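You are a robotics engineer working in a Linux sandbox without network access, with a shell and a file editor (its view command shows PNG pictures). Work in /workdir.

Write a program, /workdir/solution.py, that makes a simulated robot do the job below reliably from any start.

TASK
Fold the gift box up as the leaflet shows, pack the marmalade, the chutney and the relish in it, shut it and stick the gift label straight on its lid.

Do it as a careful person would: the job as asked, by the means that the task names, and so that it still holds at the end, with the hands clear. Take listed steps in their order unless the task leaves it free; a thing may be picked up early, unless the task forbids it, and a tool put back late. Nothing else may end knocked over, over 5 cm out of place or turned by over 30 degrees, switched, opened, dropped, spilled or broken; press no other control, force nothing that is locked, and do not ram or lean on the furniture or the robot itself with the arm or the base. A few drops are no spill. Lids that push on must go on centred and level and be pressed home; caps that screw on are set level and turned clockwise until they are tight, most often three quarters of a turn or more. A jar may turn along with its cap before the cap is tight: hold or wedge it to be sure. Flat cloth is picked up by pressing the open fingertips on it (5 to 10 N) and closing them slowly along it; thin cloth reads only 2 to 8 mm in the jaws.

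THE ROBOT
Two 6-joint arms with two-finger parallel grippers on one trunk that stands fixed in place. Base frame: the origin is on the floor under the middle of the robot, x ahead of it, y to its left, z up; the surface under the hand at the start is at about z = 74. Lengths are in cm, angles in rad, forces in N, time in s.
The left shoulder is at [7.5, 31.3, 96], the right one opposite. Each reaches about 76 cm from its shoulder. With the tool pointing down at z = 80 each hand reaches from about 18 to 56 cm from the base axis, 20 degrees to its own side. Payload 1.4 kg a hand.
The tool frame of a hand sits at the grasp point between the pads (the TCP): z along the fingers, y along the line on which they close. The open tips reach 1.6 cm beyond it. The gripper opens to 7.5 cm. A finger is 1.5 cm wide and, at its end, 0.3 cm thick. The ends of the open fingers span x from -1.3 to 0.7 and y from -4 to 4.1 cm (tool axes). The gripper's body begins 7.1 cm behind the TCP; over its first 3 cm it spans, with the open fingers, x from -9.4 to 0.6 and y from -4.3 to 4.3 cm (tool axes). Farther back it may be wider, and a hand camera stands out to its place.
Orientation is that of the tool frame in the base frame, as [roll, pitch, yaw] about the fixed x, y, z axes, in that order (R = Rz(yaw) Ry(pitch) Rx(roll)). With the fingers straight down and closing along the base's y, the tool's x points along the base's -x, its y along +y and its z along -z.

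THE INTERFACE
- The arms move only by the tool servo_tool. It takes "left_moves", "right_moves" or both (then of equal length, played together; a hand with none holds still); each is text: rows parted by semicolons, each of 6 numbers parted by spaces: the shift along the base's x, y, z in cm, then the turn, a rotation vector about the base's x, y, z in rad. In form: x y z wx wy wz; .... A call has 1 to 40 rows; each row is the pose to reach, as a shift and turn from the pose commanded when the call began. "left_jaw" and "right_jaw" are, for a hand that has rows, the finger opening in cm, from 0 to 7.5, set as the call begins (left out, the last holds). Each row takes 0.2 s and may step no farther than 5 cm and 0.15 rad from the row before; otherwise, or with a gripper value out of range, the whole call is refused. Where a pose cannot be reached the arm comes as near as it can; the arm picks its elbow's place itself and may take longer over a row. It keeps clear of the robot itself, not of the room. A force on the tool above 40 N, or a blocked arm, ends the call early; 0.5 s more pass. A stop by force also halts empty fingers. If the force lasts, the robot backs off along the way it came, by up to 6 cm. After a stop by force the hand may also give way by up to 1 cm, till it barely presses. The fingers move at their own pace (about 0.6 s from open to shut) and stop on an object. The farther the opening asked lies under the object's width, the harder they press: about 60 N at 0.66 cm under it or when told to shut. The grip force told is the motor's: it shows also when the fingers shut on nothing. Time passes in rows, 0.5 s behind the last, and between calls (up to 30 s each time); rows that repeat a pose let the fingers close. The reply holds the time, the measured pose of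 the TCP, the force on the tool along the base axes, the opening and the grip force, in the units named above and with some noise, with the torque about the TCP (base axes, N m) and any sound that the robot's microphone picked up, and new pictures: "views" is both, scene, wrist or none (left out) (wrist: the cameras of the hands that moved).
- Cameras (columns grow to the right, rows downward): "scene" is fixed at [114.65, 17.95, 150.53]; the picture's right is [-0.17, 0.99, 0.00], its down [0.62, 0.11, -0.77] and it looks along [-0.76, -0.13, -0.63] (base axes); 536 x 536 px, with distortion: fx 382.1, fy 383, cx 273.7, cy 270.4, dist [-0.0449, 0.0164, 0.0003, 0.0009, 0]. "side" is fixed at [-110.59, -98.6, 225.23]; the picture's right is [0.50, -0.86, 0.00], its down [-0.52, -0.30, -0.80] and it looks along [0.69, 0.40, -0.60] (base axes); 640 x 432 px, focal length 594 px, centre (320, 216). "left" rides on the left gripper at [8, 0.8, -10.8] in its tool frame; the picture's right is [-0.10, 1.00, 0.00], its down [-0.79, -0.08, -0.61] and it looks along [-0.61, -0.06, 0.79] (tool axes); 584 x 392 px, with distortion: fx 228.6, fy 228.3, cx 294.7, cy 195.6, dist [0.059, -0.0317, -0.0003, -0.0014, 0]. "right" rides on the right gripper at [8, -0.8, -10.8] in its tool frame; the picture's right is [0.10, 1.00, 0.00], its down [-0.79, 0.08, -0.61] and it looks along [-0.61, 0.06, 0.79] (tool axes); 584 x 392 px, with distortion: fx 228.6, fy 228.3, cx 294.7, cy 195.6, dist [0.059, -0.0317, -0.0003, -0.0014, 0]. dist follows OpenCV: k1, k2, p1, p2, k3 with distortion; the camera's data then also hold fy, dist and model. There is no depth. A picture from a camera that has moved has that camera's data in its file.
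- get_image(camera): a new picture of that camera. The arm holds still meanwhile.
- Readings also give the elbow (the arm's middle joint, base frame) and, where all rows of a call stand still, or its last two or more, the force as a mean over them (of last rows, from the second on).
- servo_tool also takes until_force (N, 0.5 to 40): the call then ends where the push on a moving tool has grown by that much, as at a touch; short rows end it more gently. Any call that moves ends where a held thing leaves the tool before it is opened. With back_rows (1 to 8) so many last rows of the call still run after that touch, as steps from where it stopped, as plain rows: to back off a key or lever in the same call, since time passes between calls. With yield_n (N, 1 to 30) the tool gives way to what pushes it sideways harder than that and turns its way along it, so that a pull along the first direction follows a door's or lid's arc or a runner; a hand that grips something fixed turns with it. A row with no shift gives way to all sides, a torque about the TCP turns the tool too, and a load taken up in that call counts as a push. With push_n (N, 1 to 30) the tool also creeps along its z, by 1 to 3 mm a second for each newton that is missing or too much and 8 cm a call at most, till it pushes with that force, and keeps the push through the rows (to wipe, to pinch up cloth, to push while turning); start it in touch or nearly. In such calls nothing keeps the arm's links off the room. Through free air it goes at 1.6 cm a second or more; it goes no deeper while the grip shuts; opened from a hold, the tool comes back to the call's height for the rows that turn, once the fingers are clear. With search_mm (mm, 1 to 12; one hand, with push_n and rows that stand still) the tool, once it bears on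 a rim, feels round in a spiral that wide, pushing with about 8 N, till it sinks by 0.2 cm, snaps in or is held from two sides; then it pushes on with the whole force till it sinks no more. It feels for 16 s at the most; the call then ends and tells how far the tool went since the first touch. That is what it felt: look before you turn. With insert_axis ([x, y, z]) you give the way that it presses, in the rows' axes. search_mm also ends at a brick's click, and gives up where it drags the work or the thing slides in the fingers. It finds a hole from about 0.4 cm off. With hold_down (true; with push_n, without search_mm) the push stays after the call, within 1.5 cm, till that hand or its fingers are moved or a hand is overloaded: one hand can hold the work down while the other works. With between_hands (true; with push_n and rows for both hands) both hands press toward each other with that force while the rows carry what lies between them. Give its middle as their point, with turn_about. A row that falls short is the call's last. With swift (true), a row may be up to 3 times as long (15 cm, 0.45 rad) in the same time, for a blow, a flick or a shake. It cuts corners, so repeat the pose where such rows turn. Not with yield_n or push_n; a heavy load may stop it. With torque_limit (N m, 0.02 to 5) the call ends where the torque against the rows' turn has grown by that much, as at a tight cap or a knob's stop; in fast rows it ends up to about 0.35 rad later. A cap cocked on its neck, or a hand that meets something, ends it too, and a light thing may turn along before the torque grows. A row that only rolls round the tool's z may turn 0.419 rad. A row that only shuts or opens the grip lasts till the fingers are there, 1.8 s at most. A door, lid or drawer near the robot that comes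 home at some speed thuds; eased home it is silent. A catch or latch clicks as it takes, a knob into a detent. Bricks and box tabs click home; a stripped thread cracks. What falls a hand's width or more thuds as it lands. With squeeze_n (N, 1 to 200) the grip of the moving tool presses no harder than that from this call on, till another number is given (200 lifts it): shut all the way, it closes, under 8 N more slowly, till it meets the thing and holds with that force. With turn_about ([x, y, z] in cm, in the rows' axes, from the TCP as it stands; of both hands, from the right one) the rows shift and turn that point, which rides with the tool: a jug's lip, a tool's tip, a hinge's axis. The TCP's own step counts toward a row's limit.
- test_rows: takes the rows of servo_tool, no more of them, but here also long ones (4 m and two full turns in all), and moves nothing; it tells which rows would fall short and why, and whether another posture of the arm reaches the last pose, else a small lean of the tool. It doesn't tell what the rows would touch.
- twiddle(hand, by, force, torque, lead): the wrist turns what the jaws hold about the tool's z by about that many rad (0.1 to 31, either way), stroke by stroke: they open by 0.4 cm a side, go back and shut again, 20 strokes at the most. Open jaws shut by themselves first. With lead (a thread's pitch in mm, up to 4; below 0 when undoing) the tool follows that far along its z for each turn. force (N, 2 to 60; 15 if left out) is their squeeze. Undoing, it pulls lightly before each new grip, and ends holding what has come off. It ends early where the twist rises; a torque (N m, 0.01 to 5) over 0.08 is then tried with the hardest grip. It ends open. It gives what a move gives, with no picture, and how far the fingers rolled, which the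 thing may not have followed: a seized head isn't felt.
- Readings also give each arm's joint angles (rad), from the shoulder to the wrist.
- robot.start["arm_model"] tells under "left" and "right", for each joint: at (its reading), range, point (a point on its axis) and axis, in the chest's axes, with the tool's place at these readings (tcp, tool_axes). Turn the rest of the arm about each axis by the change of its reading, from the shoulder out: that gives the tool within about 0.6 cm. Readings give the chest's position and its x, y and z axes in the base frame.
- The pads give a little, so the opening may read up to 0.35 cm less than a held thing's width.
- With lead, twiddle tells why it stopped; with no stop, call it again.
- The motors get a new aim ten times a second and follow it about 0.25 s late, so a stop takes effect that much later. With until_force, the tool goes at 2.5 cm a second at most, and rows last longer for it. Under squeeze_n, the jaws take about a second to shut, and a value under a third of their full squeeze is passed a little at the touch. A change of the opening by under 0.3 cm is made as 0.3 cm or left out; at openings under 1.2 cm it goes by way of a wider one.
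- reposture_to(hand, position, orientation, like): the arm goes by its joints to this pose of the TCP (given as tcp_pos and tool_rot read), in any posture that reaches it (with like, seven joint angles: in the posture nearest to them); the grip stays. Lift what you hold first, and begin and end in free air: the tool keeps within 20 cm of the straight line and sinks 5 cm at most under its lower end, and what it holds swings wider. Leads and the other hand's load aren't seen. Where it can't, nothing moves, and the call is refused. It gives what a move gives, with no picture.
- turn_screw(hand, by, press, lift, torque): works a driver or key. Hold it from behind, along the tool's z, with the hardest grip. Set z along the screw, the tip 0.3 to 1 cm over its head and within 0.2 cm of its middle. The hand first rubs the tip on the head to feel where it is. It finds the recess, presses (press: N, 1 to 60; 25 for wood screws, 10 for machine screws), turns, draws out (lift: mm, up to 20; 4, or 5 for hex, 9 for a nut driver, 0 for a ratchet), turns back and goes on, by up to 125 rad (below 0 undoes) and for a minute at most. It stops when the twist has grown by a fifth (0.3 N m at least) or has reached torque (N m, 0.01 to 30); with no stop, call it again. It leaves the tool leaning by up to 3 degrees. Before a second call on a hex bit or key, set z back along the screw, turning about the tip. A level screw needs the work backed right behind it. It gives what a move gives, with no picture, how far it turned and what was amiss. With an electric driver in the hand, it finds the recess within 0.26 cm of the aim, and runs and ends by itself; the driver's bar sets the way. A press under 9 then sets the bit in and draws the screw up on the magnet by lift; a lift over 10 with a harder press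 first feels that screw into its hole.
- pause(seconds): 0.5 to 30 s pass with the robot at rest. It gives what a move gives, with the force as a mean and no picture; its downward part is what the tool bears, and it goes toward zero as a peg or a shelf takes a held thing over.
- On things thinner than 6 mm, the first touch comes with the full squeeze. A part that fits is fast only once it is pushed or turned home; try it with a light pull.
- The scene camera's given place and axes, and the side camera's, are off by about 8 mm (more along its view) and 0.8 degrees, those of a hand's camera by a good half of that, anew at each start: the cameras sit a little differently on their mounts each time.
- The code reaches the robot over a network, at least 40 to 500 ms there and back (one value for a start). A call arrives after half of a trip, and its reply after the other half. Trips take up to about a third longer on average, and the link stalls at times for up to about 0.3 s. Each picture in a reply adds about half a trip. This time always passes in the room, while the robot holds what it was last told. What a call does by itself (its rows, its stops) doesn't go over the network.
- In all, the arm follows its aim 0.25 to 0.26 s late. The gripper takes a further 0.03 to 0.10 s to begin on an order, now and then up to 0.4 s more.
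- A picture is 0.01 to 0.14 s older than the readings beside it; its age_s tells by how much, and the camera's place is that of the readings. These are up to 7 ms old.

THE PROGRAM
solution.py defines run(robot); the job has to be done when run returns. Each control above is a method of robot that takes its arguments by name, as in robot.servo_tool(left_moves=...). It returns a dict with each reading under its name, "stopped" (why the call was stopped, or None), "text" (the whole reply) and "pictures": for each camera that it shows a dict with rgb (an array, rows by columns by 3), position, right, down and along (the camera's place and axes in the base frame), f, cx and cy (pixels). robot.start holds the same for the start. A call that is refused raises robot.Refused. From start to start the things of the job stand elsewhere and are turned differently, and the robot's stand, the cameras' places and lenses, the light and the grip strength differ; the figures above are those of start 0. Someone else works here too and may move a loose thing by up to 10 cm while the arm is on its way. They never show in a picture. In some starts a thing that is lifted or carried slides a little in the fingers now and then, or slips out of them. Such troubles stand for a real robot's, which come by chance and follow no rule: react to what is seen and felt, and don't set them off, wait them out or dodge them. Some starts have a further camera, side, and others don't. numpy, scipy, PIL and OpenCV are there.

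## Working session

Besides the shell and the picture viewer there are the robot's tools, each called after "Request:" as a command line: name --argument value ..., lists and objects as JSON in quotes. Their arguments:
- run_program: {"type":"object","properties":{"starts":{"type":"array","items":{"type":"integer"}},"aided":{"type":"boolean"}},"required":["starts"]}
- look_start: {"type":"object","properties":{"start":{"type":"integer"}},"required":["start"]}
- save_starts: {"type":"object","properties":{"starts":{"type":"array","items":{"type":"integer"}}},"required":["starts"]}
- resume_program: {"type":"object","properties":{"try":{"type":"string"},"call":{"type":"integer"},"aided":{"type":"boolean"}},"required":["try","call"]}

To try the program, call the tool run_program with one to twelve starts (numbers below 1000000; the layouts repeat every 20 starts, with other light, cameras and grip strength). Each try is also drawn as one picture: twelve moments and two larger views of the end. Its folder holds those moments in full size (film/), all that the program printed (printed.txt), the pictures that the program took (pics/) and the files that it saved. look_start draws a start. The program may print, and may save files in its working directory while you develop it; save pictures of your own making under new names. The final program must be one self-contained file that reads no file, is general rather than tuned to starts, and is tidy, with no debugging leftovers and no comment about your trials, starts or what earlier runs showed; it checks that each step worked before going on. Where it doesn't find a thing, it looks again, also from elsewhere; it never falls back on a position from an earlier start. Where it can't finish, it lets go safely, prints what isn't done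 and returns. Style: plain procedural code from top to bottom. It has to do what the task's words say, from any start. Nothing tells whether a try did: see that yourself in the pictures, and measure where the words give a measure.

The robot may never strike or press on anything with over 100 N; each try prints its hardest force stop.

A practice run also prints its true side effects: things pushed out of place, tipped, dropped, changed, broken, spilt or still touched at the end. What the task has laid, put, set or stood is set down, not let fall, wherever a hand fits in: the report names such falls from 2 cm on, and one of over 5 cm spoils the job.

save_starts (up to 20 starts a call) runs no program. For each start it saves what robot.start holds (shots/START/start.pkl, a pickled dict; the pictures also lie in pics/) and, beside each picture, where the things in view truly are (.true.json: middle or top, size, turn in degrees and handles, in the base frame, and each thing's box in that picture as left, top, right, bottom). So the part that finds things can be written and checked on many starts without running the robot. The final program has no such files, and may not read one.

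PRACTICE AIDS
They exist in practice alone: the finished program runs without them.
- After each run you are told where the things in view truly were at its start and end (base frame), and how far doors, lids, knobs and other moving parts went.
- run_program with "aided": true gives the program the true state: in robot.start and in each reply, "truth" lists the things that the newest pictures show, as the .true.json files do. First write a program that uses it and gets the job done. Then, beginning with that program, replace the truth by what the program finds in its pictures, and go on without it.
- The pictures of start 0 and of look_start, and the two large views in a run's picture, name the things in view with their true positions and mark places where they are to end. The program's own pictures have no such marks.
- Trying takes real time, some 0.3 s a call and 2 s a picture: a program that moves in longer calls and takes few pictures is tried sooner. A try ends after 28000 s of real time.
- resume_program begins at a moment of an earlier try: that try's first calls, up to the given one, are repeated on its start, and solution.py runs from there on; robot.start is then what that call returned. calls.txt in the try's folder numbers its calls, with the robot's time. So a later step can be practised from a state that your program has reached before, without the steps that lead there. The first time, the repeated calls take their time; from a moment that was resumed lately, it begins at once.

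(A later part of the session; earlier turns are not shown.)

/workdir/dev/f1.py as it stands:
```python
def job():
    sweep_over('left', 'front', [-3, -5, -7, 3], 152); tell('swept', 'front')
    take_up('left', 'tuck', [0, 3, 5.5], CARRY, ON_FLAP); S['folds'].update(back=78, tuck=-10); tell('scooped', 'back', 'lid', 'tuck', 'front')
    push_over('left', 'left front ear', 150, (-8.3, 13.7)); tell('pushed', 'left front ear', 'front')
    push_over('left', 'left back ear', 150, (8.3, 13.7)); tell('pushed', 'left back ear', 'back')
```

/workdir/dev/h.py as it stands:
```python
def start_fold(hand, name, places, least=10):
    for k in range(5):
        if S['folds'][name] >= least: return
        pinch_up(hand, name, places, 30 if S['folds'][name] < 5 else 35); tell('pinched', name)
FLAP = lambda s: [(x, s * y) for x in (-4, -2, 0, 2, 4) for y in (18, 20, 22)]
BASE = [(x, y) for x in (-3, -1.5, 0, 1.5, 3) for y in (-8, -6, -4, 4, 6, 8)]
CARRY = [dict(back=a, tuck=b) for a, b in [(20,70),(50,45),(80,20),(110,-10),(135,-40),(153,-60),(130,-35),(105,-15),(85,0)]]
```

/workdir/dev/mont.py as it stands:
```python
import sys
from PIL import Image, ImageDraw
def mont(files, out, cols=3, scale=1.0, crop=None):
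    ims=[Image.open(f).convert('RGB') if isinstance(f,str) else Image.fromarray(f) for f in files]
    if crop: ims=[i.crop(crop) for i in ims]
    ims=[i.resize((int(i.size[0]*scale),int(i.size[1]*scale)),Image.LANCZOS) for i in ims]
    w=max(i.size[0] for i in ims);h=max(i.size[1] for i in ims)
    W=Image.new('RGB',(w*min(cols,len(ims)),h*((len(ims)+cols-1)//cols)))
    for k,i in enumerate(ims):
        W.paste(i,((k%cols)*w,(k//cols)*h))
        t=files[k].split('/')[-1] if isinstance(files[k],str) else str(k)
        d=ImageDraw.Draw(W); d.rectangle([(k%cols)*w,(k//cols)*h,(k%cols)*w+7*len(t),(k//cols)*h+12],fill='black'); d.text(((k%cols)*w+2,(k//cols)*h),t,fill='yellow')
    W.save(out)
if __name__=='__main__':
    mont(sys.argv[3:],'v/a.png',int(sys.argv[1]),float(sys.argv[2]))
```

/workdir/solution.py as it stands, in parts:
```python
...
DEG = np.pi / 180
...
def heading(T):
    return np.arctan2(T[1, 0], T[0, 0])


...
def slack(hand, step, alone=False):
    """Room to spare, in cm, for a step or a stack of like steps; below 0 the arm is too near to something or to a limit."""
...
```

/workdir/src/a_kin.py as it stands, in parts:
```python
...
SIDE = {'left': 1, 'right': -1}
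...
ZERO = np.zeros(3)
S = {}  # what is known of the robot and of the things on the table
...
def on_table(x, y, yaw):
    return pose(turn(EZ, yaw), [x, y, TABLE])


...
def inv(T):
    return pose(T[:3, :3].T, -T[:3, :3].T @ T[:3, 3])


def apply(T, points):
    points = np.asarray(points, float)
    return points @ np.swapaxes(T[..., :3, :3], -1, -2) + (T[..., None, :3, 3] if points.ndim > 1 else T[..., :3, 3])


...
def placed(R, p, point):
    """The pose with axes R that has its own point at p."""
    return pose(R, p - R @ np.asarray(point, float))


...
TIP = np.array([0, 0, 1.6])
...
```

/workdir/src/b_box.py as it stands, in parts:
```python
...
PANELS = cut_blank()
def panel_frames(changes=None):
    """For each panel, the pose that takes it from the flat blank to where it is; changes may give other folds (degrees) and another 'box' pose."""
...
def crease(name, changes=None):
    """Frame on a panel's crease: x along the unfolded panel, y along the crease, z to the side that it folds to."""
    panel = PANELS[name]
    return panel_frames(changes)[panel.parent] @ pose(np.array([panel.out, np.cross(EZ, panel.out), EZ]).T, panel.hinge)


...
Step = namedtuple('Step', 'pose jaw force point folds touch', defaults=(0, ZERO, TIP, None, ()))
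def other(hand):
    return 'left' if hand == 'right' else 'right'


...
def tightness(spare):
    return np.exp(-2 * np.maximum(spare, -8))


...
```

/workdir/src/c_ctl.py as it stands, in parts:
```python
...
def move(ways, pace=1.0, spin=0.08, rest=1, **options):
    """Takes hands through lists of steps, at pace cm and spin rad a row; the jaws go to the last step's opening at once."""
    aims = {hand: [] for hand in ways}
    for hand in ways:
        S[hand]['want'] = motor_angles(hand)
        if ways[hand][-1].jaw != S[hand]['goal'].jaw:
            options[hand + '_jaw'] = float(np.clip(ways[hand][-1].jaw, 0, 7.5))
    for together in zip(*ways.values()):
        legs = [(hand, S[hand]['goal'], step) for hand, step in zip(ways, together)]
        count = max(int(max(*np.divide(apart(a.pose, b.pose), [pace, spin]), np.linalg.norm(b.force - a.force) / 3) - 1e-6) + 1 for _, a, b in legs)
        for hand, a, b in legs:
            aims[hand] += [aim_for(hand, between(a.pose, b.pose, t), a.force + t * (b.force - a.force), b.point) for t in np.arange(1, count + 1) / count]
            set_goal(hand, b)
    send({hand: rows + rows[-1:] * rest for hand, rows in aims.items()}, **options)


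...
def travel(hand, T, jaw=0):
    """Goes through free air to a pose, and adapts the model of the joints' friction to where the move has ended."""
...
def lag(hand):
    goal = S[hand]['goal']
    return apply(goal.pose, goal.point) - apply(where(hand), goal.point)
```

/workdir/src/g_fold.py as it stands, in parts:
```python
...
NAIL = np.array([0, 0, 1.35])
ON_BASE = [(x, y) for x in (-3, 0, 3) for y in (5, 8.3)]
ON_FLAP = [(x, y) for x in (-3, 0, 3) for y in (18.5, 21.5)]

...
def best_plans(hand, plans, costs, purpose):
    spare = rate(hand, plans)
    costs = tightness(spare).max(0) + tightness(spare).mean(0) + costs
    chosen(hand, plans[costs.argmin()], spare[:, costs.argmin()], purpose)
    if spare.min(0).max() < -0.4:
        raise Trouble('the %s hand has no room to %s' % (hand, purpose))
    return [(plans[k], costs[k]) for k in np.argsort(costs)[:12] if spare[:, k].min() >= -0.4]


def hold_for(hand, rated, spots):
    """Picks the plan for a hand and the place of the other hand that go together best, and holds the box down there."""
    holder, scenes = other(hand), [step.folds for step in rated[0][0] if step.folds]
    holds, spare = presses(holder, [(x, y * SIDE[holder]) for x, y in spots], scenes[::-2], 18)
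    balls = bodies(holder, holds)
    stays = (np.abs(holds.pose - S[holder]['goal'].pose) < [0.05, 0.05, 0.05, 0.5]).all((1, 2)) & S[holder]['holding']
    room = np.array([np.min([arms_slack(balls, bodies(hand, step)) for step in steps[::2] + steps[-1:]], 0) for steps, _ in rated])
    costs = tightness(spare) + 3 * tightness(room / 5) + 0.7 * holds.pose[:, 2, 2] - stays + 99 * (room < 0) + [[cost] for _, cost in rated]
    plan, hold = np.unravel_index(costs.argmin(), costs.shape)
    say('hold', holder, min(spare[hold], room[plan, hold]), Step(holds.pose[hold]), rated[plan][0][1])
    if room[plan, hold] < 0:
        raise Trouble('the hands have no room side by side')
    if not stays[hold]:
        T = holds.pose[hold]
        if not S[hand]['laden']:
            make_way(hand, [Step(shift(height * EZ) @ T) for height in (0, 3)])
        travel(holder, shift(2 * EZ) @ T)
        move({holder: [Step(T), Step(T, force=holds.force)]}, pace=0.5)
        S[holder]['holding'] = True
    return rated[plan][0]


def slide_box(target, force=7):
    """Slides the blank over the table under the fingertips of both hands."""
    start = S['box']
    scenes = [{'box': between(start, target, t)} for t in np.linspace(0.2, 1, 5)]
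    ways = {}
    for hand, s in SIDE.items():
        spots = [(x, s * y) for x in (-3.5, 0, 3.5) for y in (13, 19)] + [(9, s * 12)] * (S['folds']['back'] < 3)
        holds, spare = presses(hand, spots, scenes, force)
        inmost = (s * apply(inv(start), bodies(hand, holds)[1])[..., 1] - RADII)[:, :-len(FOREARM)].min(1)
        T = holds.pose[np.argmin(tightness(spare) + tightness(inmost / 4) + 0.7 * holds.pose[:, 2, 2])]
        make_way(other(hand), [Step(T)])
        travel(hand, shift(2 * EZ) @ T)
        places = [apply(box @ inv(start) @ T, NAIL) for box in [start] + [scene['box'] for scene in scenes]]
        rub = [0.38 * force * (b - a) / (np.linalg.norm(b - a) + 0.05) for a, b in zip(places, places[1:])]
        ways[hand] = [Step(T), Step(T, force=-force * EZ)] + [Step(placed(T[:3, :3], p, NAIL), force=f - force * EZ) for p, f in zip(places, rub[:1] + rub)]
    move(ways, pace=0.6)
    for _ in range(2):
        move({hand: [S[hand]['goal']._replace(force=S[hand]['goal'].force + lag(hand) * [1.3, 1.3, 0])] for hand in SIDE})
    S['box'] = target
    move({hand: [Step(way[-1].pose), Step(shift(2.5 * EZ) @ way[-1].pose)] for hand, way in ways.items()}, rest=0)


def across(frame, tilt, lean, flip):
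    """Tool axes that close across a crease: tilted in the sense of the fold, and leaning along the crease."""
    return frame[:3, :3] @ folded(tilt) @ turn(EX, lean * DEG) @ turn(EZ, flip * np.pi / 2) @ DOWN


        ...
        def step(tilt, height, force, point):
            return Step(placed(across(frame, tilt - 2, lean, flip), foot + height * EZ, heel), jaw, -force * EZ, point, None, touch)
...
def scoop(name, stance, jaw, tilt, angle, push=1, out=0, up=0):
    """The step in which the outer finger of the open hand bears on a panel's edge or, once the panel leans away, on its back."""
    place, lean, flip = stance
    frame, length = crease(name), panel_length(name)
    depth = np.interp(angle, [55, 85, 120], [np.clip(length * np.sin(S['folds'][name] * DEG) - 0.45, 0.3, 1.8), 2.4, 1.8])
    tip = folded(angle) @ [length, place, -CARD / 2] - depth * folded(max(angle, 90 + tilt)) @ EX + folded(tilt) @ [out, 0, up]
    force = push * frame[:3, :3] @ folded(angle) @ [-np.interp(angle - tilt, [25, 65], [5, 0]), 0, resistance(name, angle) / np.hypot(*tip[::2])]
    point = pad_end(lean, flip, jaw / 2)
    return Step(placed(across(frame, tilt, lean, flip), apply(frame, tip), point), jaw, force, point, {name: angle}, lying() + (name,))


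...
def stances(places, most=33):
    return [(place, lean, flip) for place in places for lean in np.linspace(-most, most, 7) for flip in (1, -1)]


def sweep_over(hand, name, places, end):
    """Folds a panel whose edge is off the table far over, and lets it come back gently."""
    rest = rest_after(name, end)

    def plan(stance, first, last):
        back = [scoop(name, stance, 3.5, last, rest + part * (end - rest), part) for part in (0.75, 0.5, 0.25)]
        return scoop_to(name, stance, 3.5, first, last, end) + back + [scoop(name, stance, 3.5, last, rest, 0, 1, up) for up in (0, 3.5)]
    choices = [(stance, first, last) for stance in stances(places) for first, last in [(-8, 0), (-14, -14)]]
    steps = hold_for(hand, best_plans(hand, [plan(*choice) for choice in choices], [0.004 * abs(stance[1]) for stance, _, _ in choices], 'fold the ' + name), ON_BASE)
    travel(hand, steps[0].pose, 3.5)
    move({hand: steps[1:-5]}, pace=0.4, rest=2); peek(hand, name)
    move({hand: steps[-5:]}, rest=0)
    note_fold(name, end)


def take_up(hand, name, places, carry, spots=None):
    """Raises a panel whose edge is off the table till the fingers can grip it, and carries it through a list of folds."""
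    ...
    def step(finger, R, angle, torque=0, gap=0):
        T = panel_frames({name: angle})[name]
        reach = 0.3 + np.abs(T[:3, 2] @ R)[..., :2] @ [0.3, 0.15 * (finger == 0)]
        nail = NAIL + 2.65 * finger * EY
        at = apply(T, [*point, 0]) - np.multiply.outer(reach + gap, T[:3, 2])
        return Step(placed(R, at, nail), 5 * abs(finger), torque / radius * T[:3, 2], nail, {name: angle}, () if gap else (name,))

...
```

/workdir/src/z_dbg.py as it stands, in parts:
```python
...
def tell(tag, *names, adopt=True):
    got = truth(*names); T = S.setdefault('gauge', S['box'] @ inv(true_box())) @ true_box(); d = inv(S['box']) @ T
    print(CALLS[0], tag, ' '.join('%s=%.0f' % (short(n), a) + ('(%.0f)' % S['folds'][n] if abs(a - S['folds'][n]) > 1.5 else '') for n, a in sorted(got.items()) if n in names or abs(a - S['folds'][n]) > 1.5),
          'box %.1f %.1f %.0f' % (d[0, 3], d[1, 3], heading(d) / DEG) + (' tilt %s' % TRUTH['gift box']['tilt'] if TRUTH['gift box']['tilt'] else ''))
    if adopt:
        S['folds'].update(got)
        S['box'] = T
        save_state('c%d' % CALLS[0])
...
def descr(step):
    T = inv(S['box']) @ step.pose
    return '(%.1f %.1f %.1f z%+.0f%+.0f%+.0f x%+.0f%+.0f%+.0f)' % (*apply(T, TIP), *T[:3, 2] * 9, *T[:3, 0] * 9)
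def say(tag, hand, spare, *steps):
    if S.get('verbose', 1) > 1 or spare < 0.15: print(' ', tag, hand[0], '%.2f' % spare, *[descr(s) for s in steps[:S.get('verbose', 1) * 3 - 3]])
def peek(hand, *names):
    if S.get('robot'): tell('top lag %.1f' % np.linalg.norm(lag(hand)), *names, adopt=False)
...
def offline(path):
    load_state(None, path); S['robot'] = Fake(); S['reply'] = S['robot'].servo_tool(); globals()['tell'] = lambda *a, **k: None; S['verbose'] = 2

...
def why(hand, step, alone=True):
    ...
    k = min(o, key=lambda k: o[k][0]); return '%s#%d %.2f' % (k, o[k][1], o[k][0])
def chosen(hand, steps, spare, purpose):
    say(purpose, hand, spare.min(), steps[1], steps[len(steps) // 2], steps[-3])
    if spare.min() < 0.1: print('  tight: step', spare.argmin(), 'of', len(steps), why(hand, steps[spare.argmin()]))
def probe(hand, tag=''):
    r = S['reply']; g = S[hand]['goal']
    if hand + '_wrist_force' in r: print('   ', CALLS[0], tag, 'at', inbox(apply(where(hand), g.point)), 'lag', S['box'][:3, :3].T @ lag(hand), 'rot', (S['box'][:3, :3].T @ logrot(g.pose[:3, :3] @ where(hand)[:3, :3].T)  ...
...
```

View /workdir/v/a.png

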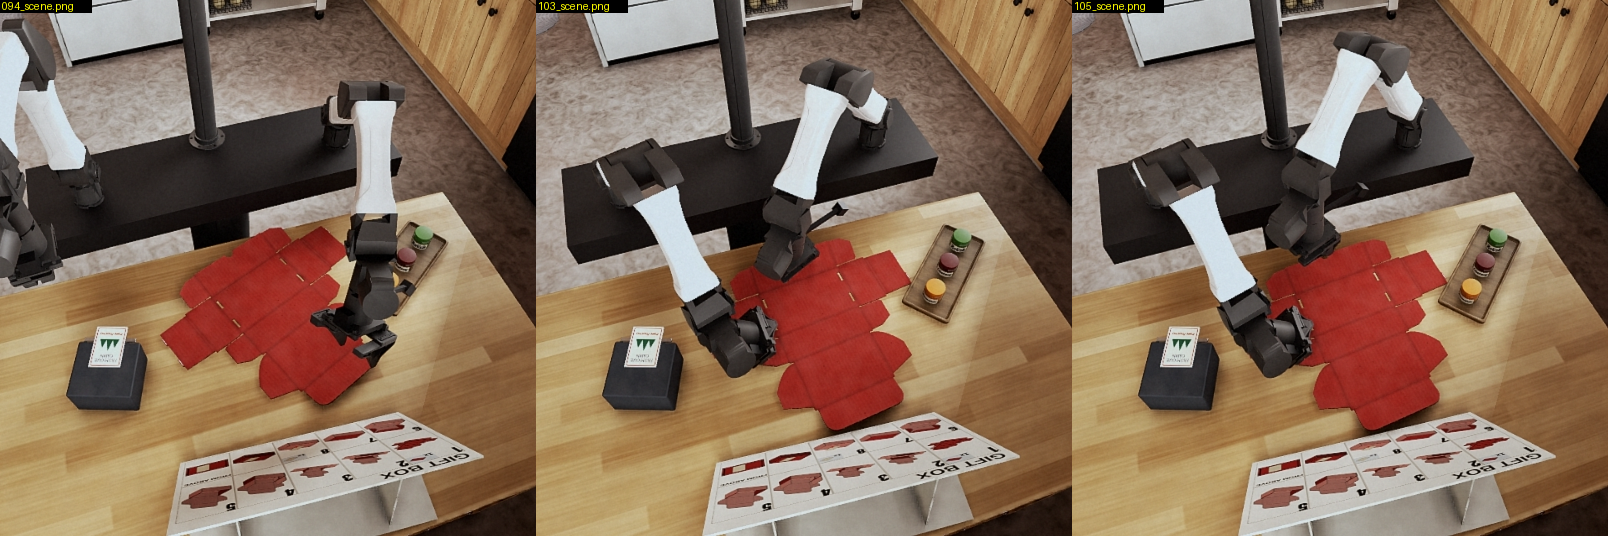

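```bash
cd /workdir; python3 - <<'E'
p='src/c_ctl.py'; s=open(p).read()
s=s.replace('''    aims = {hand: [] for hand in ways}
''','''    for hand, steps in list(ways.items()):
        holder = S[other(hand)]
        if holder['holding'] and any(np.any(step.force) for step in steps + [S[hand]['goal']]):
            ways.setdefault(other(hand), [holder['goal']._replace(force=np.r_[-step.force[:2], holder['goal'].force[2]]) for step in steps])
    aims = {hand: [] for hand in ways}
''')
s=s.replace("the jaws go to the last step's opening at once.","the jaws go to the last step's opening at once. A hand that holds the box pushes back.")
open(p,'w').write(s)
p='src/g_fold.py'; s=open(p).read()
s=s.replace("[25, 65], [5, 0]","[25, 65], [2.5, 0]")
s=s.replace("ON_BASE = [(x, y) for x in (-3, 0, 3) for y in (5, 8.3)]","ON_BASE = [(x, y) for x in (-3.5, 0, 3.5) for y in (1, 4.5, 8)]")
s=s.replace("""    costs = tightness(spare) + 3""","""    spin = np.array([np.max([abs(np.cross(apply(step.pose, step.point) - apply(holds.pose, TIP), step.force)[:, 2]) for step in steps], 0) for steps, _ in rated])
    costs = 0.03 * spin + 0.04 * np.linalg.norm(apply(holds.pose, TIP) - S['box'][:3, 3], axis=1) + tightness(spare) + 3""")
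s=s.replace("for k in np.argsort(costs)[:12]","for k in np.argsort(costs)[:20]")
open(p,'w').write(s)
E
sed -i 's/\[-3, -5, -7, 3\]/[-6, -3, 3]/' dev/f1.py; time ./go dev/f1.py 048_start9/c66 off
```

```text
  fold the front l 0.67 (-10.9 -3.0 0.6 z+1-0-9 x+0+9+0) (-3.5 -3.0 4.4 z+0+0-9 x+0+9+0) (-3.3 -3.0 4.4 z+0+0-9 x+0+9+0)
  hold r 0.56 (3.5 -7.8 0.4 z+2+6-7 x-9+3+0) (-11.0 -3.5 0.9 z+1-5-7 x+1+8-5)
  raise the tuck l 0.91 (27.4 5.0 0.8 z-0-5-8 x-0+8-5) (23.1 5.0 3.9 z-0-5-8 x-0+8-5) (7.5 5.0 21.3 z-1-5-8 x-0+8-5)
  hold r 0.61 (0.0 -1.0 0.3 z+1+2-9 x-2+9+2) (27.4 2.5 0.8 z-0-5-8 x-0+8-5)
  grip 0
  hold r 0.63 (0.0 -18.5 0.3 z+1+2-9 x-8+3-0) (22.1 2.5 9.9 z-0-5-8 x-0+8-5)
  push 1 l 0.60 (-4.4 12.2 3.1 z-0-4-8 x-5-7+3) (-0.4 8.7 4.3 z+3-3-8 x-7-6-1) (-2.9 3.7 3.8 z+2-3-8 x-9-2-1)
  hold r 0.54 (0.1 -7.9 0.4 z+3+5-7 x-8+3-2) (-3.2 12.2 3.5 z+2-3-8 x-5-7+1)
  push 0 l 0.60 (6.9 13.5 2.4 z+0-7-5 x-7+3-4) (2.2 10.5 3.4 z+2-7-6 x-1+6-7) (3.7 6.0 3.1 z+2-4-8 x+3+8-4)
  hold r 0.54 (0.1 -7.9 0.4 z+3+5-7 x-8+3-2) (5.7 13.5 2.7 z+0-7-5 x-7+3-4)
real	0m24.392s
user	0m25.011s
sys	0m2.132s
```

Request:
resume_program --try "048_start9" --call 66 --aided true

```text
start 9: the program ran to its end; ended at 356 s after 50 calls; force stops 0; side effects: jam box is still touched; picture: runs/051_start9/film.png
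truly, at the start (base frame, cm): gift box middle [35.3, 2.1, 74.1], turned -79.0 degrees; marmalade middle [43.5, 27.5, 76.7], turned 24.0 degrees; gift box inside top [35.7, 2.2, 74.3], turned -79.0 degrees; chutney middle [39.0, 34.4, 76.7], turned 33.0 degrees; relish middle [34.5, 41.2, 76.7], turned 42.0 degrees; gift label middle [41.8, -32.0, 81.5], turned -110.0 degrees; gift box front wall middle [26.6, 0.3, 74.1], turned to 0.0 degrees (shut 90.0, open 0.0); gift box right front ear middle [29.1, -11.4, 74.1], turned to -0.0 degrees (shut 90.0, open 0.0); gift box right outer wall middle [37.9, -10.8, 74.1], turned to -0.0 degrees (shut 90.0, open 0.0); gift box left front ear middle [24.3, 12.1, 74.1], turned to -0.0 degrees (shut 90.0, open 0.0); gift box right wall top middle [38.6, -14.3, 74.1], turned to 0.0 degrees (shut 90.0, open 0.0); gift box left inner wall middle [31.3, 21.9, 74.1], turned to 0.0 degrees (shut 90.0, open 0.0); gift box left outer wall middle [32.7, 14.9, 74.1], turned to -0.0 degrees (shut 90.0, open 0.0); gift box back wall middle [44.0, 3.8, 74.1], turned to -0.0 degrees (shut 90.0, open 0.0); gift box left wall top middle [32.0, 18.4, 74.1], turned to 0.0 degrees (shut 90.0, open 0.0); gift box right inner wall middle [39.3, -17.7, 74.1], turned to 0.0 degrees (shut 90.0, open 0.0)
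truly, at the end (base frame, cm): gift box middle [34.7, 1.4, 74.1], turned -72.0 degrees; marmalade middle [43.5, 27.5, 76.7], turned 24.0 degrees; gift box inside top [35.1, 1.5, 74.3], turned -72.0 degrees; chutney middle [39.0, 34.4, 76.7], turned 33.0 degrees; relish middle [34.5, 41.2, 76.7], turned 42.0 degrees; gift label middle [41.8, -32.0, 81.5], turned -110.0 degrees; gift box left back ear middle [36.9, 12.8, 78.1], turned to 74.9 degrees (shut 90.0, open 0.0); gift box right outer wall middle [38.8, -11.0, 74.2], turned to 0.0 degrees (shut 90.0, open 0.0); gift box left outer wall middle [30.7, 13.9, 74.1], turned to -0.0 degrees (shut 90.0, open 0.0); gift box left wall top middle [29.6, 17.3, 74.2], turned to 0.1 degrees (shut 90.0, open 0.0); gift box right front ear middle [31.0, -12.4, 76.4], turned to 0.0 degrees (shut 90.0, open 0.0); gift box right wall top middle [39.9, -14.5, 74.2], turned to -0.2 degrees (shut 90.0, open 0.0); gift box left inner wall middle [28.5, 20.6, 74.2], turned to 0.1 degrees (shut 90.0, open 0.0); gift box right back ear middle [45.7, -7.7, 76.6], turned to -1.3 degrees (shut 90.0, open 0.0); gift box left front ear middle [25.9, 9.1, 78.1], turned to 77.7 degrees (shut 90.0, open 0.0); gift box front wall middle [27.2, -1.0, 76.5], turned to 46.3 degrees (shut 90.0, open 0.0)
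truly, parts that move: gift box front wall turns from 90 (shut) to 0 (open) degrees: 0 at the start, 0 to 100.3 on the way, 46.3 at the end; gift box right front ear turns from 90 (shut) to 0 (open) degrees: -0 at the start, -0 to -0 on the way, 0 at the end; gift box right outer wall turns from 90 (shut) to 0 (open) degrees: -0 at the start, -0 to 0.2 on the way, 0 at the end; gift box left front ear turns from 90 (shut) to 0 (open) degrees: -0 at the start, -0 to 146.7 on the way, 77.7 at the end; gift box right wall top turns from 90 (shut) to 0 (open) degrees: 0 at the start, -0.2 to 0 on the way, -0.2 at the end; gift box left inner wall turns from 90 (shut) to 0 (open) degrees: 0 at the start, 0 to 0.1 on the way, 0.1 at the end; gift box left outer wall turns from 90 (shut) to 0 (open) degrees: -0 at the start, -0 to -0 on the way, -0 at the end; gift box back wall turns from 90 (shut) to 0 (open) degrees: -0 at the start, -0 to 78.3 on the way, 56.5 at the end
73 top lag 3.1 front=100(15) box 0.4 0.2 -2
75 swept front=54(82) box 0.6 0.3 -4
  grip 0.2
97 scooped lid=8(-0) tuck=-12(-10) box -0.5 0.1 0
105 top lag 0.3 back=70(78) front=47(54) lfe=147(0) box -0.1 0.0 0
107 pushed back=70(78) front=46(54) lfe=78(81) box -0.1 0.0 0
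  push 0 l 0.15
111 top lag 0.8 back=56(70) lbe=142(-1) box 0.0 0.0 -0
116 pushed lbe=75(81) box 0.0 0.0 0
```

```bash
cd /workdir; cat > pv <<'E'
#!/usr/bin/env python3
# ./pv run [last n] [scale] [crop l t r b] : montage of the last pictures of a run
import sys,glob; sys.path.insert(0,'/workdir/dev'); from mont import mont
a=sys.argv; fs=sorted(glob.glob('/workdir/runs/%s*/pics/*scene.png'%a[1]))
sel=eval('fs[%s]'%a[2]) if ':' in a[2] else [fs[int(k)] for k in a[2].split(',')]
mont(sel,'/workdir/v/a.png',3,float(a[3]) if len(a)>3 else 1.6,tuple(map(int,a[4:8])) if len(a)>4 else (120,130,420,400))
E
chmod +x pv; ./pv 051 -8: 1.5; ls runs/051_start9/pics/*.png | tail -14 | xargs -n1 basename | tr '\n' ' '
```

```text
094_scene.png 103_scene.png 105_scene.png 128_scene.png 129_left.png 130_right.png 131_side.png 140_scene.png 142_scene.png 147_scene.png 149_scene.png 150_left.png 151_right.png 152_side.png 
```

View /workdir/v/a.png

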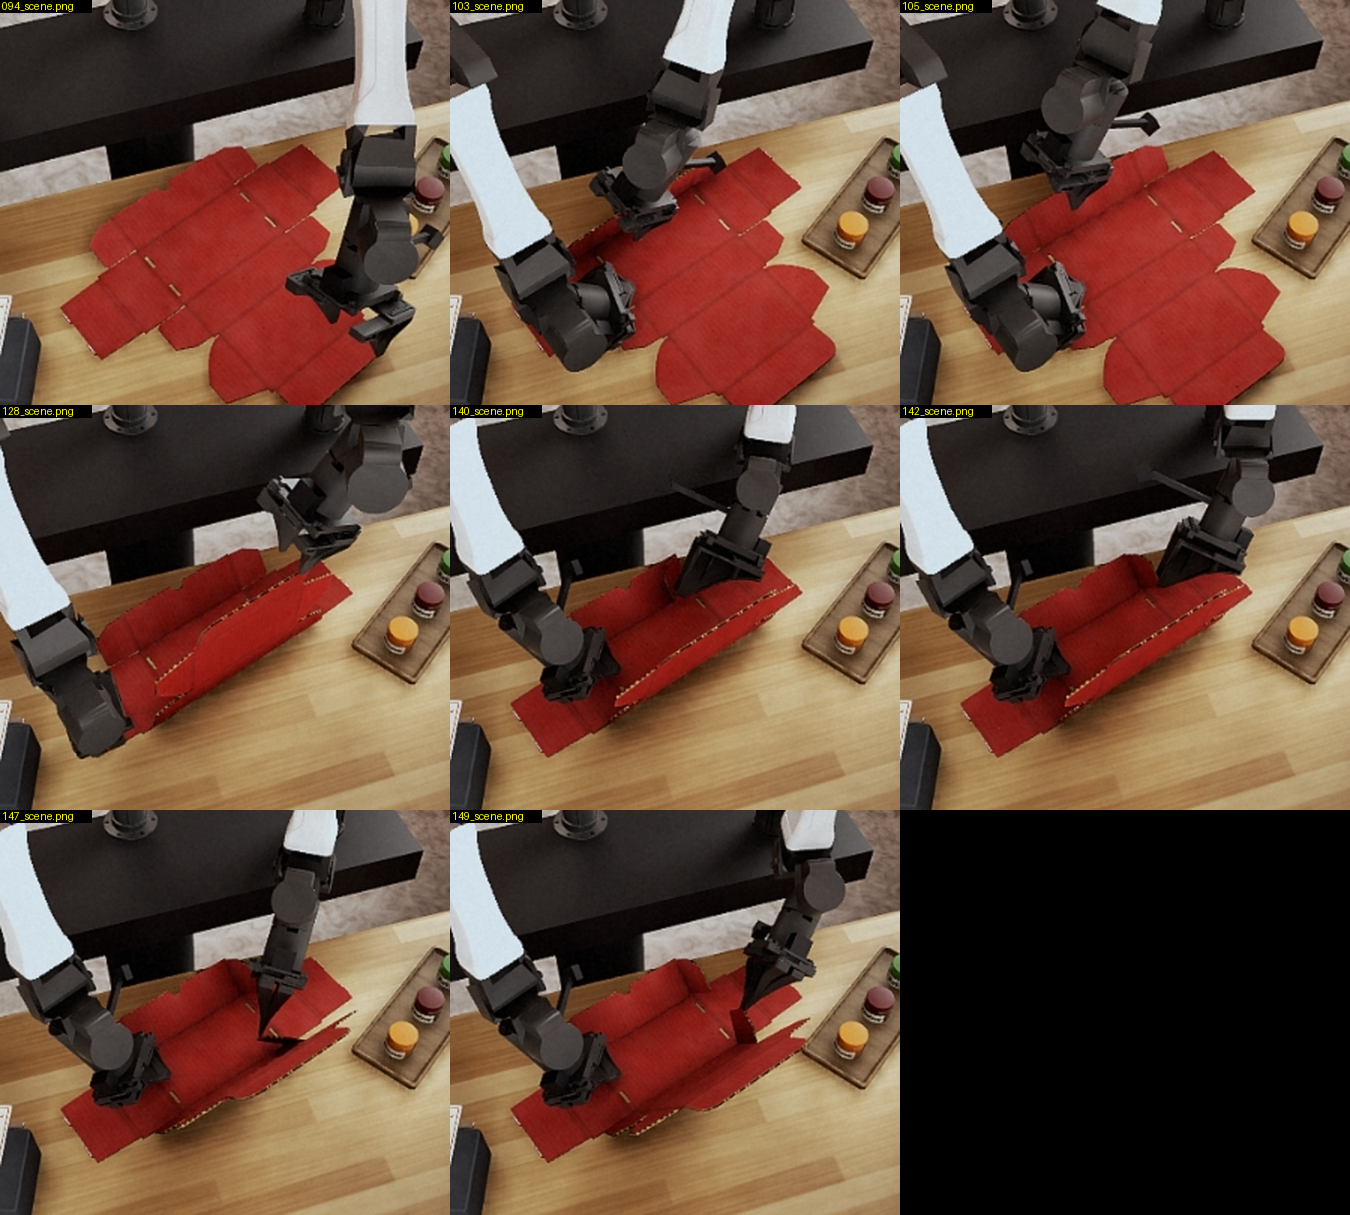

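```bash
cd /workdir
cat >> src/g_fold.py <<'E'

def roll_over(hand, side):
    """Takes a half-raised side between the open fingers from outside, pushes it upright, turns its inner wall down and squeezes that home."""
    outer, top, inner = (side + part for part in (' outer', ' top', ' inner'))
    frame = crease(outer)
    touch = (outer, top, inner, side + ' front ear', side + ' back ear')
    clear = apply(inv(frame) @ panel_frames()[inner], np.c_[PANELS[inner].corners, [0] * 4])[:, 0].max() + 5.2

    def plan(place, lean, flip):
        def step(out, height, tilt, jaw, wall=None, rolled=None, push=0):
            point = np.array([0, -flip * max(jaw, 0.95) / 2, 1.6])
            folds = wall and {outer: wall, top: rolled / 2, inner: rolled / 2}
            return Step(placed(across(frame, tilt, lean, flip), apply(frame, [out, place, height]), point), jaw, -push * frame[:3, 0], point, folds, touch if wall else ())
        return [step(clear, 4.9, -45, 5.5), step(4, 4.6, -45, 5.5, 60, 80, 1.5), step(0.14, 4.5, -45, 5.5, 90, 65, 2), step(0.14, 4.4, -22, 5.5, 90, 95, 1.5),
                step(0.14, 4.3, -8, 5.5, 90, 110, 1.5), step(0.14, 3.6, -4, 4, 90, 130, 2), step(0.14, 3.1, 0, 2.5, 90, 155, 2), step(0.14, 3, 0, 0, 90, 180, 2),
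                step(0.9, 3, 0, 2.5, 90, 180), step(0.9, 8, 0, 2.5, 90, 180)]
    choices = stances([-2, -1, 0, 1, 2], 39)
    steps = hold_for(hand, best_plans(hand, [plan(*choice) for choice in choices], [0.004 * abs(lean) + 0.03 * abs(place) for place, lean, _ in choices], 'roll the %s side over' % side), ON_BASE)
    travel(hand, steps[0].pose, steps[0].jaw)
    for k in range(1, len(steps)):
        move({hand: [steps[k]]}, pace=0.6); probe(hand); peek(hand, outer, top, inner)
    S['folds'].update(steps[-1].folds)

E
cat >> dev/h.py <<'E'
def raise_side(hand, side):
    o, i = side + ' outer', side + ' inner'
    S['folds'][i] += S['folds'][side + ' top']; S['folds'][side + ' top'] = 0
    for tilt in (45, 30, 15):
        try:
            return take_up(hand, i, [-2, 0, 2], [{o: a, i: b - a} for a, b in [(3, 90 + tilt), (30, 90 + tilt), (60, 90 + tilt), (85, 90 + tilt), (65, 90 + tilt / 2), (45, 90)]])
        except Trouble as e:
            if 'room' not in str(e): raise
            print(tilt, e)
E
cat > dev/f2.py <<'E'
def job():
    start_fold('left', 'left inner', [-1, 0, 1])
    raise_side('left', 'left'); S['folds'].update({'left outer': 40, 'left inner': 50}); tell('raised', 'left outer', 'left top', 'left inner')
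    roll_over('left', 'left'); tell('rolled', 'left outer', 'left top', 'left inner', 'front', 'back')
E
time ./go dev/f2.py 051_start9/c116 off
```

```text
  pinch the left inner l -9.00 (0.5 20.0 0.6 z-4-0-8 x-8+0+4) (0.5 19.8 1.5 z-4+2-8 x-8-1+4) (0.5 19.4 2.4 z-4+4-7 x-8-2+4)
  tight: step 5 of 7 left wing#56 -2.39
TROUBLE the left hand has no room to pinch the left inner
real	0m1.169s
user	0m1.229s
sys	0m0.179s
```

```bash
cd /workdir; python3 - <<'E'
p='src/g_fold.py'; s=open(p).read()
s=s.replace("    chosen(hand, plans[costs.argmin()], spare[:, costs.argmin()], purpose)\n","    chosen(hand, plans, spare, costs, purpose)\n")
open(p,'w').write(s)
p='src/z_dbg.py'; s=open(p).read()
a=s.index('def chosen'); b=s.index('def probe')
s=s[:a]+'''def chosen(hand, plans, spares, costs, purpose):
    steps, spare = plans[costs.argmin()], spares[:, costs.argmin()]
    say(purpose, hand, spare.min(), steps[1], steps[len(steps) // 2], steps[-3])
    if spare.min() < -0.4 and S.get('verbose', 1) > 1:
        full = np.array([[slack(hand, s, True) for s in p] for p in plans])
        for k in np.argsort(-full.min(1))[:3]: print('    step', full[k].argmin(), descr(plans[k][full[k].argmin()]), why(hand, plans[k][full[k].argmin()]))
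    elif spare.min() < 0.1: print('  tight: step', spare.argmin(), 'of', len(steps), why(hand, steps[spare.argmin()]))
'''+s[b:]
open(p,'w').write(s)
E
./go dev/f2.py 051_start9/c116 off; python3 -c "
from solution import *
offline('051_start9/c116'); print(S['folds'],S['box'][:2,3],heading(S['box'])/DEG)"
```

```text
  pinch the left inner l -9.00 (0.5 20.0 0.6 z-4-0-8 x-8+0+4) (0.5 19.8 1.5 z-4+2-8 x-8-1+4) (0.5 19.4 2.4 z-4+4-7 x-8-2+4)
    step 2 (-0.4 20.0 0.3 z+1-0-9 x-9-0-1) trunk#63 -2.20
    step 2 (1.6 20.0 0.4 z+2-0-9 x-9-0-2) trunk#63 -2.30
    step 5 (0.5 19.4 3.0 z-4+4-7 x-8-2+4) left wing#56 -2.39
TROUBLE the left hand has no room to pinch the left inner
{'base': 0.0, 'front': 46.3, 'back': 69.6, 'lid': 7.8, 'tuck': -11.7, 'left front ear': 77.7, 'left back ear': 74.9, 'left wing': 0.1, 'left outer': -0.0, 'left top': 0.1, 'left inner': 0.1, 'right front ear': 0.0, 'right back ear': -1.3, 'right wing': 0.0, 'right outer': 0.0, 'right top': -0.2, 'right inner': 0.3} [34.77  0.63] 16.636631524765903
```

```bash
cd /workdir; cat > dev/f2.py <<'E'
def job():
    S['folds']['back'] = 56
    slide_box(on_table(39, -4, 0)); tell('slid')
    start_fold('left', 'left inner', [-1, 0, 1])
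    raise_side('left', 'left'); S['folds'].update({'left outer': 40, 'left inner': 50}); tell('raised', 'left outer', 'left top', 'left inner')
    roll_over('left', 'left'); tell('rolled', 'left outer', 'left top', 'left inner', 'front', 'back')
E
time ./go dev/f2.py 051_start9/c116 off
```

```text
  pinch the left inner l -0.78 (0.5 20.0 0.6 z+4-0-8 x-8-0-4) (0.5 19.8 1.5 z+4+2-8 x-8+1-4) (0.5 19.4 2.4 z+4+4-7 x-8+2-4)
    step 4 (0.5 19.4 2.4 z+4+4-7 x-8+2-4) left front ear#43 -0.78
    step 4 (-0.5 19.4 2.4 z+4+4-7 x-8+2-3) left front ear#43 -0.82
    step 4 (1.5 19.4 2.4 z+4+4-7 x-8+2-4) left back ear#36 -0.86
TROUBLE the left hand has no room to pinch the left inner
real	0m3.660s
user	0m3.832s
sys	0m0.157s
```

```bash
cd /workdir; python3 - <<'E'
p='src/c_ctl.py'; s=open(p).read()
s=s.rstrip('\n')+'''


def follow(hand, steps, **options):
    """Takes a hand through steps one by one, pushing the harder the more it has fallen behind."""
    extra = ZERO
    for step in steps:
        move({hand: [step._replace(force=step.force + extra)]}, rest=0, **options); probe(hand)
        extra = 0.9 * extra + 1.6 * lag(hand)
        extra = extra / max(1, np.linalg.norm(extra) / 6)

'''
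open(p,'w').write(s)
p='src/g_fold.py'; s=open(p).read()
s=s.replace("""    move({hand: steps[1:-5]}, pace=0.4, rest=2); peek(hand, name)
""","""    low = [step for step in steps[1:-5] if step.folds[name] < max(65, S['folds'][name] + 1)]
    move({hand: low}, pace=0.4)
    follow(hand, steps[1 + len(low):-5] + steps[-6:-5], pace=0.5); peek(hand, name)
""")
s=s.replace("ON_FLAP = [(x, y) for x in (-3, 0, 3) for y in (18.5, 21.5)]","ON_FLAP = [(x, y) for x in (-4.5, -2, 1, 4) for y in (13, 15.5)]")
s=s.replace("for y in (13, 19)] + [(9, s * 12)]","for y in (12, 15)] + [(9, s * 12)]")
open(p,'w').write(s)
E
cat > dev/f1.py <<'E'
def job():
    start_fold('left', 'left inner', [-1, 0, 1]); start_fold('right', 'right inner', [-1, 0, 1])
    sweep_over('left', 'front', [-6, -3, 3], 150); tell('swept', 'front')
    take_up('left', 'tuck', [0, 3, 5.5], CARRY, ON_FLAP); S['folds'].update(back=78, tuck=-10); tell('scooped', 'back', 'lid', 'tuck', 'front')
    if 'Fake' not in str(S['robot']): S['robot'].pause(seconds=25); tell('waited', 'back', 'lid', 'tuck', 'front')
E
time ./go dev/f1.py 048_start9/c66 off
```

```text
  pinch the left inner l 0.50 (0.4 20.0 0.4 z-1-0-9 x-9+0+1) (0.4 19.9 1.3 z-1+2-9 x-9-0+1) (0.4 19.5 2.2 z-1+4-8 x-9-0+1)
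  gaps 6.50 5.30 foot 0.71
  pinch the left inner l 0.50 (0.4 19.9 0.4 z-1-0-9 x-9+0+1) (0.4 19.8 1.5 z-1+2-9 x-9-0+1) (0.4 19.3 2.5 z-1+5-8 x-9-1+1)
  gaps 6.50 5.25 foot 0.69
  pinch the right inner r 0.49 (1.0 -20.0 0.3 z+0+0-9 x-9+0+0) (1.0 -19.9 1.3 z-0-2-9 x-9+0-0) (1.0 -19.5 2.2 z-0-4-8 x-9+0-0)
  gaps 6.50 5.30 foot -0.19
  pinch the right inner r 0.49 (1.0 -19.9 0.3 z+0+0-9 x-9+0+0) (1.0 -19.8 1.4 z-0-2-9 x-9+0-0) (1.0 -19.3 2.5 z-0-5-8 x-9+0-0)
  gaps 6.50 5.25 foot -0.21
  fold the front l 0.67 (-10.9 -3.0 0.6 z+1-0-9 x+0+9+0) (-3.6 -3.0 4.4 z+0+0-9 x+0+9+0) (-3.5 -3.0 4.4 z+0+0-9 x+0+9+0)
  hold r 0.56 (3.5 -7.8 0.4 z+2+6-7 x-9+3+0) (-11.0 -3.5 0.9 z+1-5-7 x+1+8-5)
  raise the tuck l 0.91 (27.4 5.0 0.8 z-0-5-8 x-0+8-5) (23.1 5.0 3.9 z-0-5-8 x-0+8-5) (7.5 5.0 21.3 z-1-5-8 x-0+8-5)
  hold r 0.61 (0.0 -1.0 0.3 z+1+2-9 x-2+9+2) (27.4 2.5 0.8 z-0-5-8 x-0+8-5)
  grip 0
  hold r 0.54 (1.0 -12.9 0.4 z+0+5-7 x-9+3+2) (22.1 2.5 9.9 z-0-5-8 x-0+8-5)
real	0m22.347s
user	0m19.933s
sys	0m2.688s
```

```bash
cd /workdir; sed -i 's/scenes\[::-2\], 18)/scenes[::-1], 18)/' src/g_fold.py; time ./go dev/f1.py 048_start9/c66 off | tail -1
```

```text
  hold r 0.54 (4.0 -12.9 0.4 z+0+5-7 x-9+3+2) (22.1 2.5 9.9 z-0-5-8 x-0+8-5)
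real	0m21.824s
user	0m19.619s
sys	0m2.420s
```

Request:
resume_program --try "048_start9" --call 66 --aided true

```text
start 9: the program ran to its end; ended at 462 s after 104 calls; force stops 0; side effects: jam box right inner is still touched; picture: runs/052_start9/film.png
truly, at the start (base frame, cm): gift box middle [35.3, 2.1, 74.1], turned -79.0 degrees; marmalade middle [43.5, 27.5, 76.7], turned 24.0 degrees; gift box inside top [35.7, 2.2, 74.3], turned -79.0 degrees; chutney middle [39.0, 34.4, 76.7], turned 33.0 degrees; relish middle [34.5, 41.2, 76.7], turned 42.0 degrees; gift label middle [41.8, -32.0, 81.5], turned -110.0 degrees; gift box front wall middle [26.6, 0.3, 74.1], turned to 0.0 degrees (shut 90.0, open 0.0); gift box right front ear middle [29.1, -11.4, 74.1], turned to -0.0 degrees (shut 90.0, open 0.0); gift box right outer wall middle [37.9, -10.8, 74.1], turned to -0.0 degrees (shut 90.0, open 0.0); gift box left front ear middle [24.3, 12.1, 74.1], turned to -0.0 degrees (shut 90.0, open 0.0); gift box right wall top middle [38.6, -14.3, 74.1], turned to 0.0 degrees (shut 90.0, open 0.0); gift box left inner wall middle [31.3, 21.9, 74.1], turned to 0.0 degrees (shut 90.0, open 0.0); gift box left outer wall middle [32.7, 14.9, 74.1], turned to -0.0 degrees (shut 90.0, open 0.0); gift box back wall middle [44.0, 3.8, 74.1], turned to -0.0 degrees (shut 90.0, open 0.0); gift box left wall top middle [32.0, 18.4, 74.1], turned to 0.0 degrees (shut 90.0, open 0.0); gift box right inner wall middle [39.3, -17.7, 74.1], turned to 0.0 degrees (shut 90.0, open 0.0)
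truly, at the end (base frame, cm): gift box middle [36.1, 4.9, 74.2], turned -80.0 degrees; marmalade middle [43.2, 29.2, 76.7], turned 24.0 degrees; gift box inside top [36.5, 5.0, 74.3], turned -80.0 degrees; chutney middle [38.8, 36.1, 76.7], turned 33.0 degrees; relish middle [34.3, 43.0, 76.7], turned 42.0 degrees; gift label middle [41.8, -32.0, 81.5], turned -110.0 degrees; gift box right inner wall middle [39.7, -15.0, 74.1], turned to 4.3 degrees (shut 90.0, open 0.0); gift box right wall top middle [39.1, -11.5, 74.2], turned to -4.1 degrees (shut 90.0, open 0.0); gift box right outer wall middle [38.5, -8.0, 74.2], turned to -0.4 degrees (shut 90.0, open 0.0); gift box right back ear middle [46.8, -5.3, 74.8], turned to 0.4 degrees (shut 90.0, open 0.0); gift box right front ear middle [31.9, -8.0, 77.3], turned to -1.1 degrees (shut 90.0, open 0.0); gift box right lid wing middle [55.3, -2.9, 76.2], turned to 0.4 degrees (shut 90.0, open 0.0); label feeder middle [45.6, -33.4, 77.7], turned -110.0 degrees; gift box back wall middle [44.9, 6.5, 74.8], turned to 10.2 degrees (shut 90.0, open 0.0); gift box front wall middle [29.8, 3.8, 77.3], turned to 76.6 degrees (shut 90.0, open 0.0); gift box lid middle [53.4, 8.0, 76.1], turned to -1.7 degrees (shut 90.0, open 0.0)
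truly, parts that move: gift box front wall turns from 90 (shut) to 0 (open) degrees: 0 at the start, 0 to 136.4 on the way, 76.6 at the end; gift box right front ear turns from 90 (shut) to 0 (open) degrees: -0 at the start, -2.9 to -0 on the way, -1.1 at the end; gift box right outer wall turns from 90 (shut) to 0 (open) degrees: -0 at the start, -0.4 to 0.2 on the way, -0.4 at the end; gift box left front ear turns from 90 (shut) to 0 (open) degrees: -0 at the start, -2.9 to -0 on the way, -1.2 at the end; gift box right wall top turns from 90 (shut) to 0 (open) degrees: 0 at the start, -4.1 to 8.2 on the way, -4.1 at the end; gift box left inner wall turns from 90 (shut) to 0 (open) degrees: 0 at the start, 0 to 27.9 on the way, 6.1 at the end; gift box left outer wall turns from 90 (shut) to 0 (open) degrees: -0 at the start, -0.3 to 0.2 on the way, 0.1 at the end; gift box back wall turns from 90 (shut) to 0 (open) degrees: -0 at the start, -0 to 15.9 on the way, 10.2 at the end
  gaps 6.34 6.08 foot 0.29
73 pinched li=7 box -0.0 -0.1 0
  gaps 5.22 5.12 foot 1.24
80 pinched li=6(15) box 0.1 -0.9 1
  gaps 5.20 5.14 foot 1.12
87 pinched li=6(14) box 0.1 -0.7 0
  gaps 5.20 5.12 foot 1.08
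94 pinched li=6(14) box -0.0 -0.6 1
  gaps 5.20 5.12 foot 1.13
101 pinched li=6(14) box -0.1 -0.8 1
  gaps 7.08 6.52 foot -0.44
109 pinched ri=4(7) box 0.1 -0.0 0
  gaps 7.10 6.52 foot -0.49
116 pinched ri=9 box -0.0 -0.1 -0
  gaps 7.14 6.40 foot -0.61
123 pinched ri=12(16) box -0.0 -0.1 0
    130  at [-10.71  -2.77   3.49] lag [ 2.79 -0.23  0.86] rot [-0. -6.  3.] F [-8.  1.  0.] gap 3.56 3.8
    131  at [-9.74 -2.79  4.32] lag [ 3.19 -0.21 -0.1 ] rot [-0. -6.  3.] F [-16.   4.   4.] gap 3.62 7.4
    132  at [-7.62 -3.04  5.24] lag [ 2.28  0.04 -0.87] rot [ 1. -6.  2.] F [-10.   5.   7.] gap 3.56 3.7
    133  at [-1.49 -3.17  4.99] lag [-2.8   0.17 -0.59] rot [ 2.  3. -2.] F [-5.  4.  2.] gap 3.52 1.6
    134  at [-1.51 -3.26  4.88] lag [-1.73  0.26 -0.77] rot [ 1.  2. -2.] F [-4.  5.  3.] gap 3.52 0.5
    135  at [-3.23 -2.89  3.44] lag [ 0.86 -0.11  0.  ] rot [ 0. -2.  1.] F [-4.  4.  6.] gap 3.52 0.8
    136  at [-2.88 -2.9   3.05] lag [ 1.19 -0.1  -0.47] rot [-0. -3.  1.] F [-7.  5.  7.] gap 3.52 1.6
    137  at [-2.78 -2.84  2.9 ] lag [ 1.09 -0.16 -0.31] rot [-0. -3.  1.] F [-8.  4.  8.] gap 3.54 2.8
138 top lag 1.1 front=136(15) lfe=-3(0) rfe=-3(0) box 0.1 0.1 -1
140 swept front=77(81) box 0.1 0.1 -1
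!! stopped 142 stopped in row 13 (left hand): the held thing left the tool; the commanded pose 
  grip 0.0
165 scooped back=10(78) front=77 lid=-2(-0) ri=4(12) rt=-4(1) box 2.6 6.4 -13
170 waited back=10 front=77 lid=-2 box 0.0 0.0 0
```

```bash
cd /workdir; sed -n '124,166p' runs/052_start9/calls.txt | sed 's/ s servo_tool//' | tr '\n' ';'; python3 dev/mont.py 4 1.6 runs/052_start9/film/0[4-9]* runs/052_start9/film/1*; python3 - <<'E'
import sys,glob; sys.path.insert(0,'dev'); from mont import mont
mont(sorted(glob.glob('runs/052_start9/film/*'))[6:],'v/a.png',3,2,(70,60,330,310))
E
```

```text
124 332.3;125 337.7;126 340.5;127 341.9;128 346.3;129 351.5;130 352.7;131 353.9;132 355.1;133 356.2;134 357.7;135 358.9;136 360.0;137 360.8;138 360.8 s get_image;139 364.1;140 364.1 s get_image;141 373.5;142 376.6;143 377.4 s reposture_to;144 378.2 s reposture_to;145 380.7;146 383.1;147 385.7;148 388.4;149 393.0;150 395.9;151 403.3;152 404.9;153 406.1;154 406.9;155 410.3;156 414.9;157 417.7;158 426.4;159 433.8;160 434.7;161 436.3;162 436.3 s get_image;163 436.4 s get_image;164 436.5 s get_image;165 436.5 s get_image;166 462.1 s pause;
```

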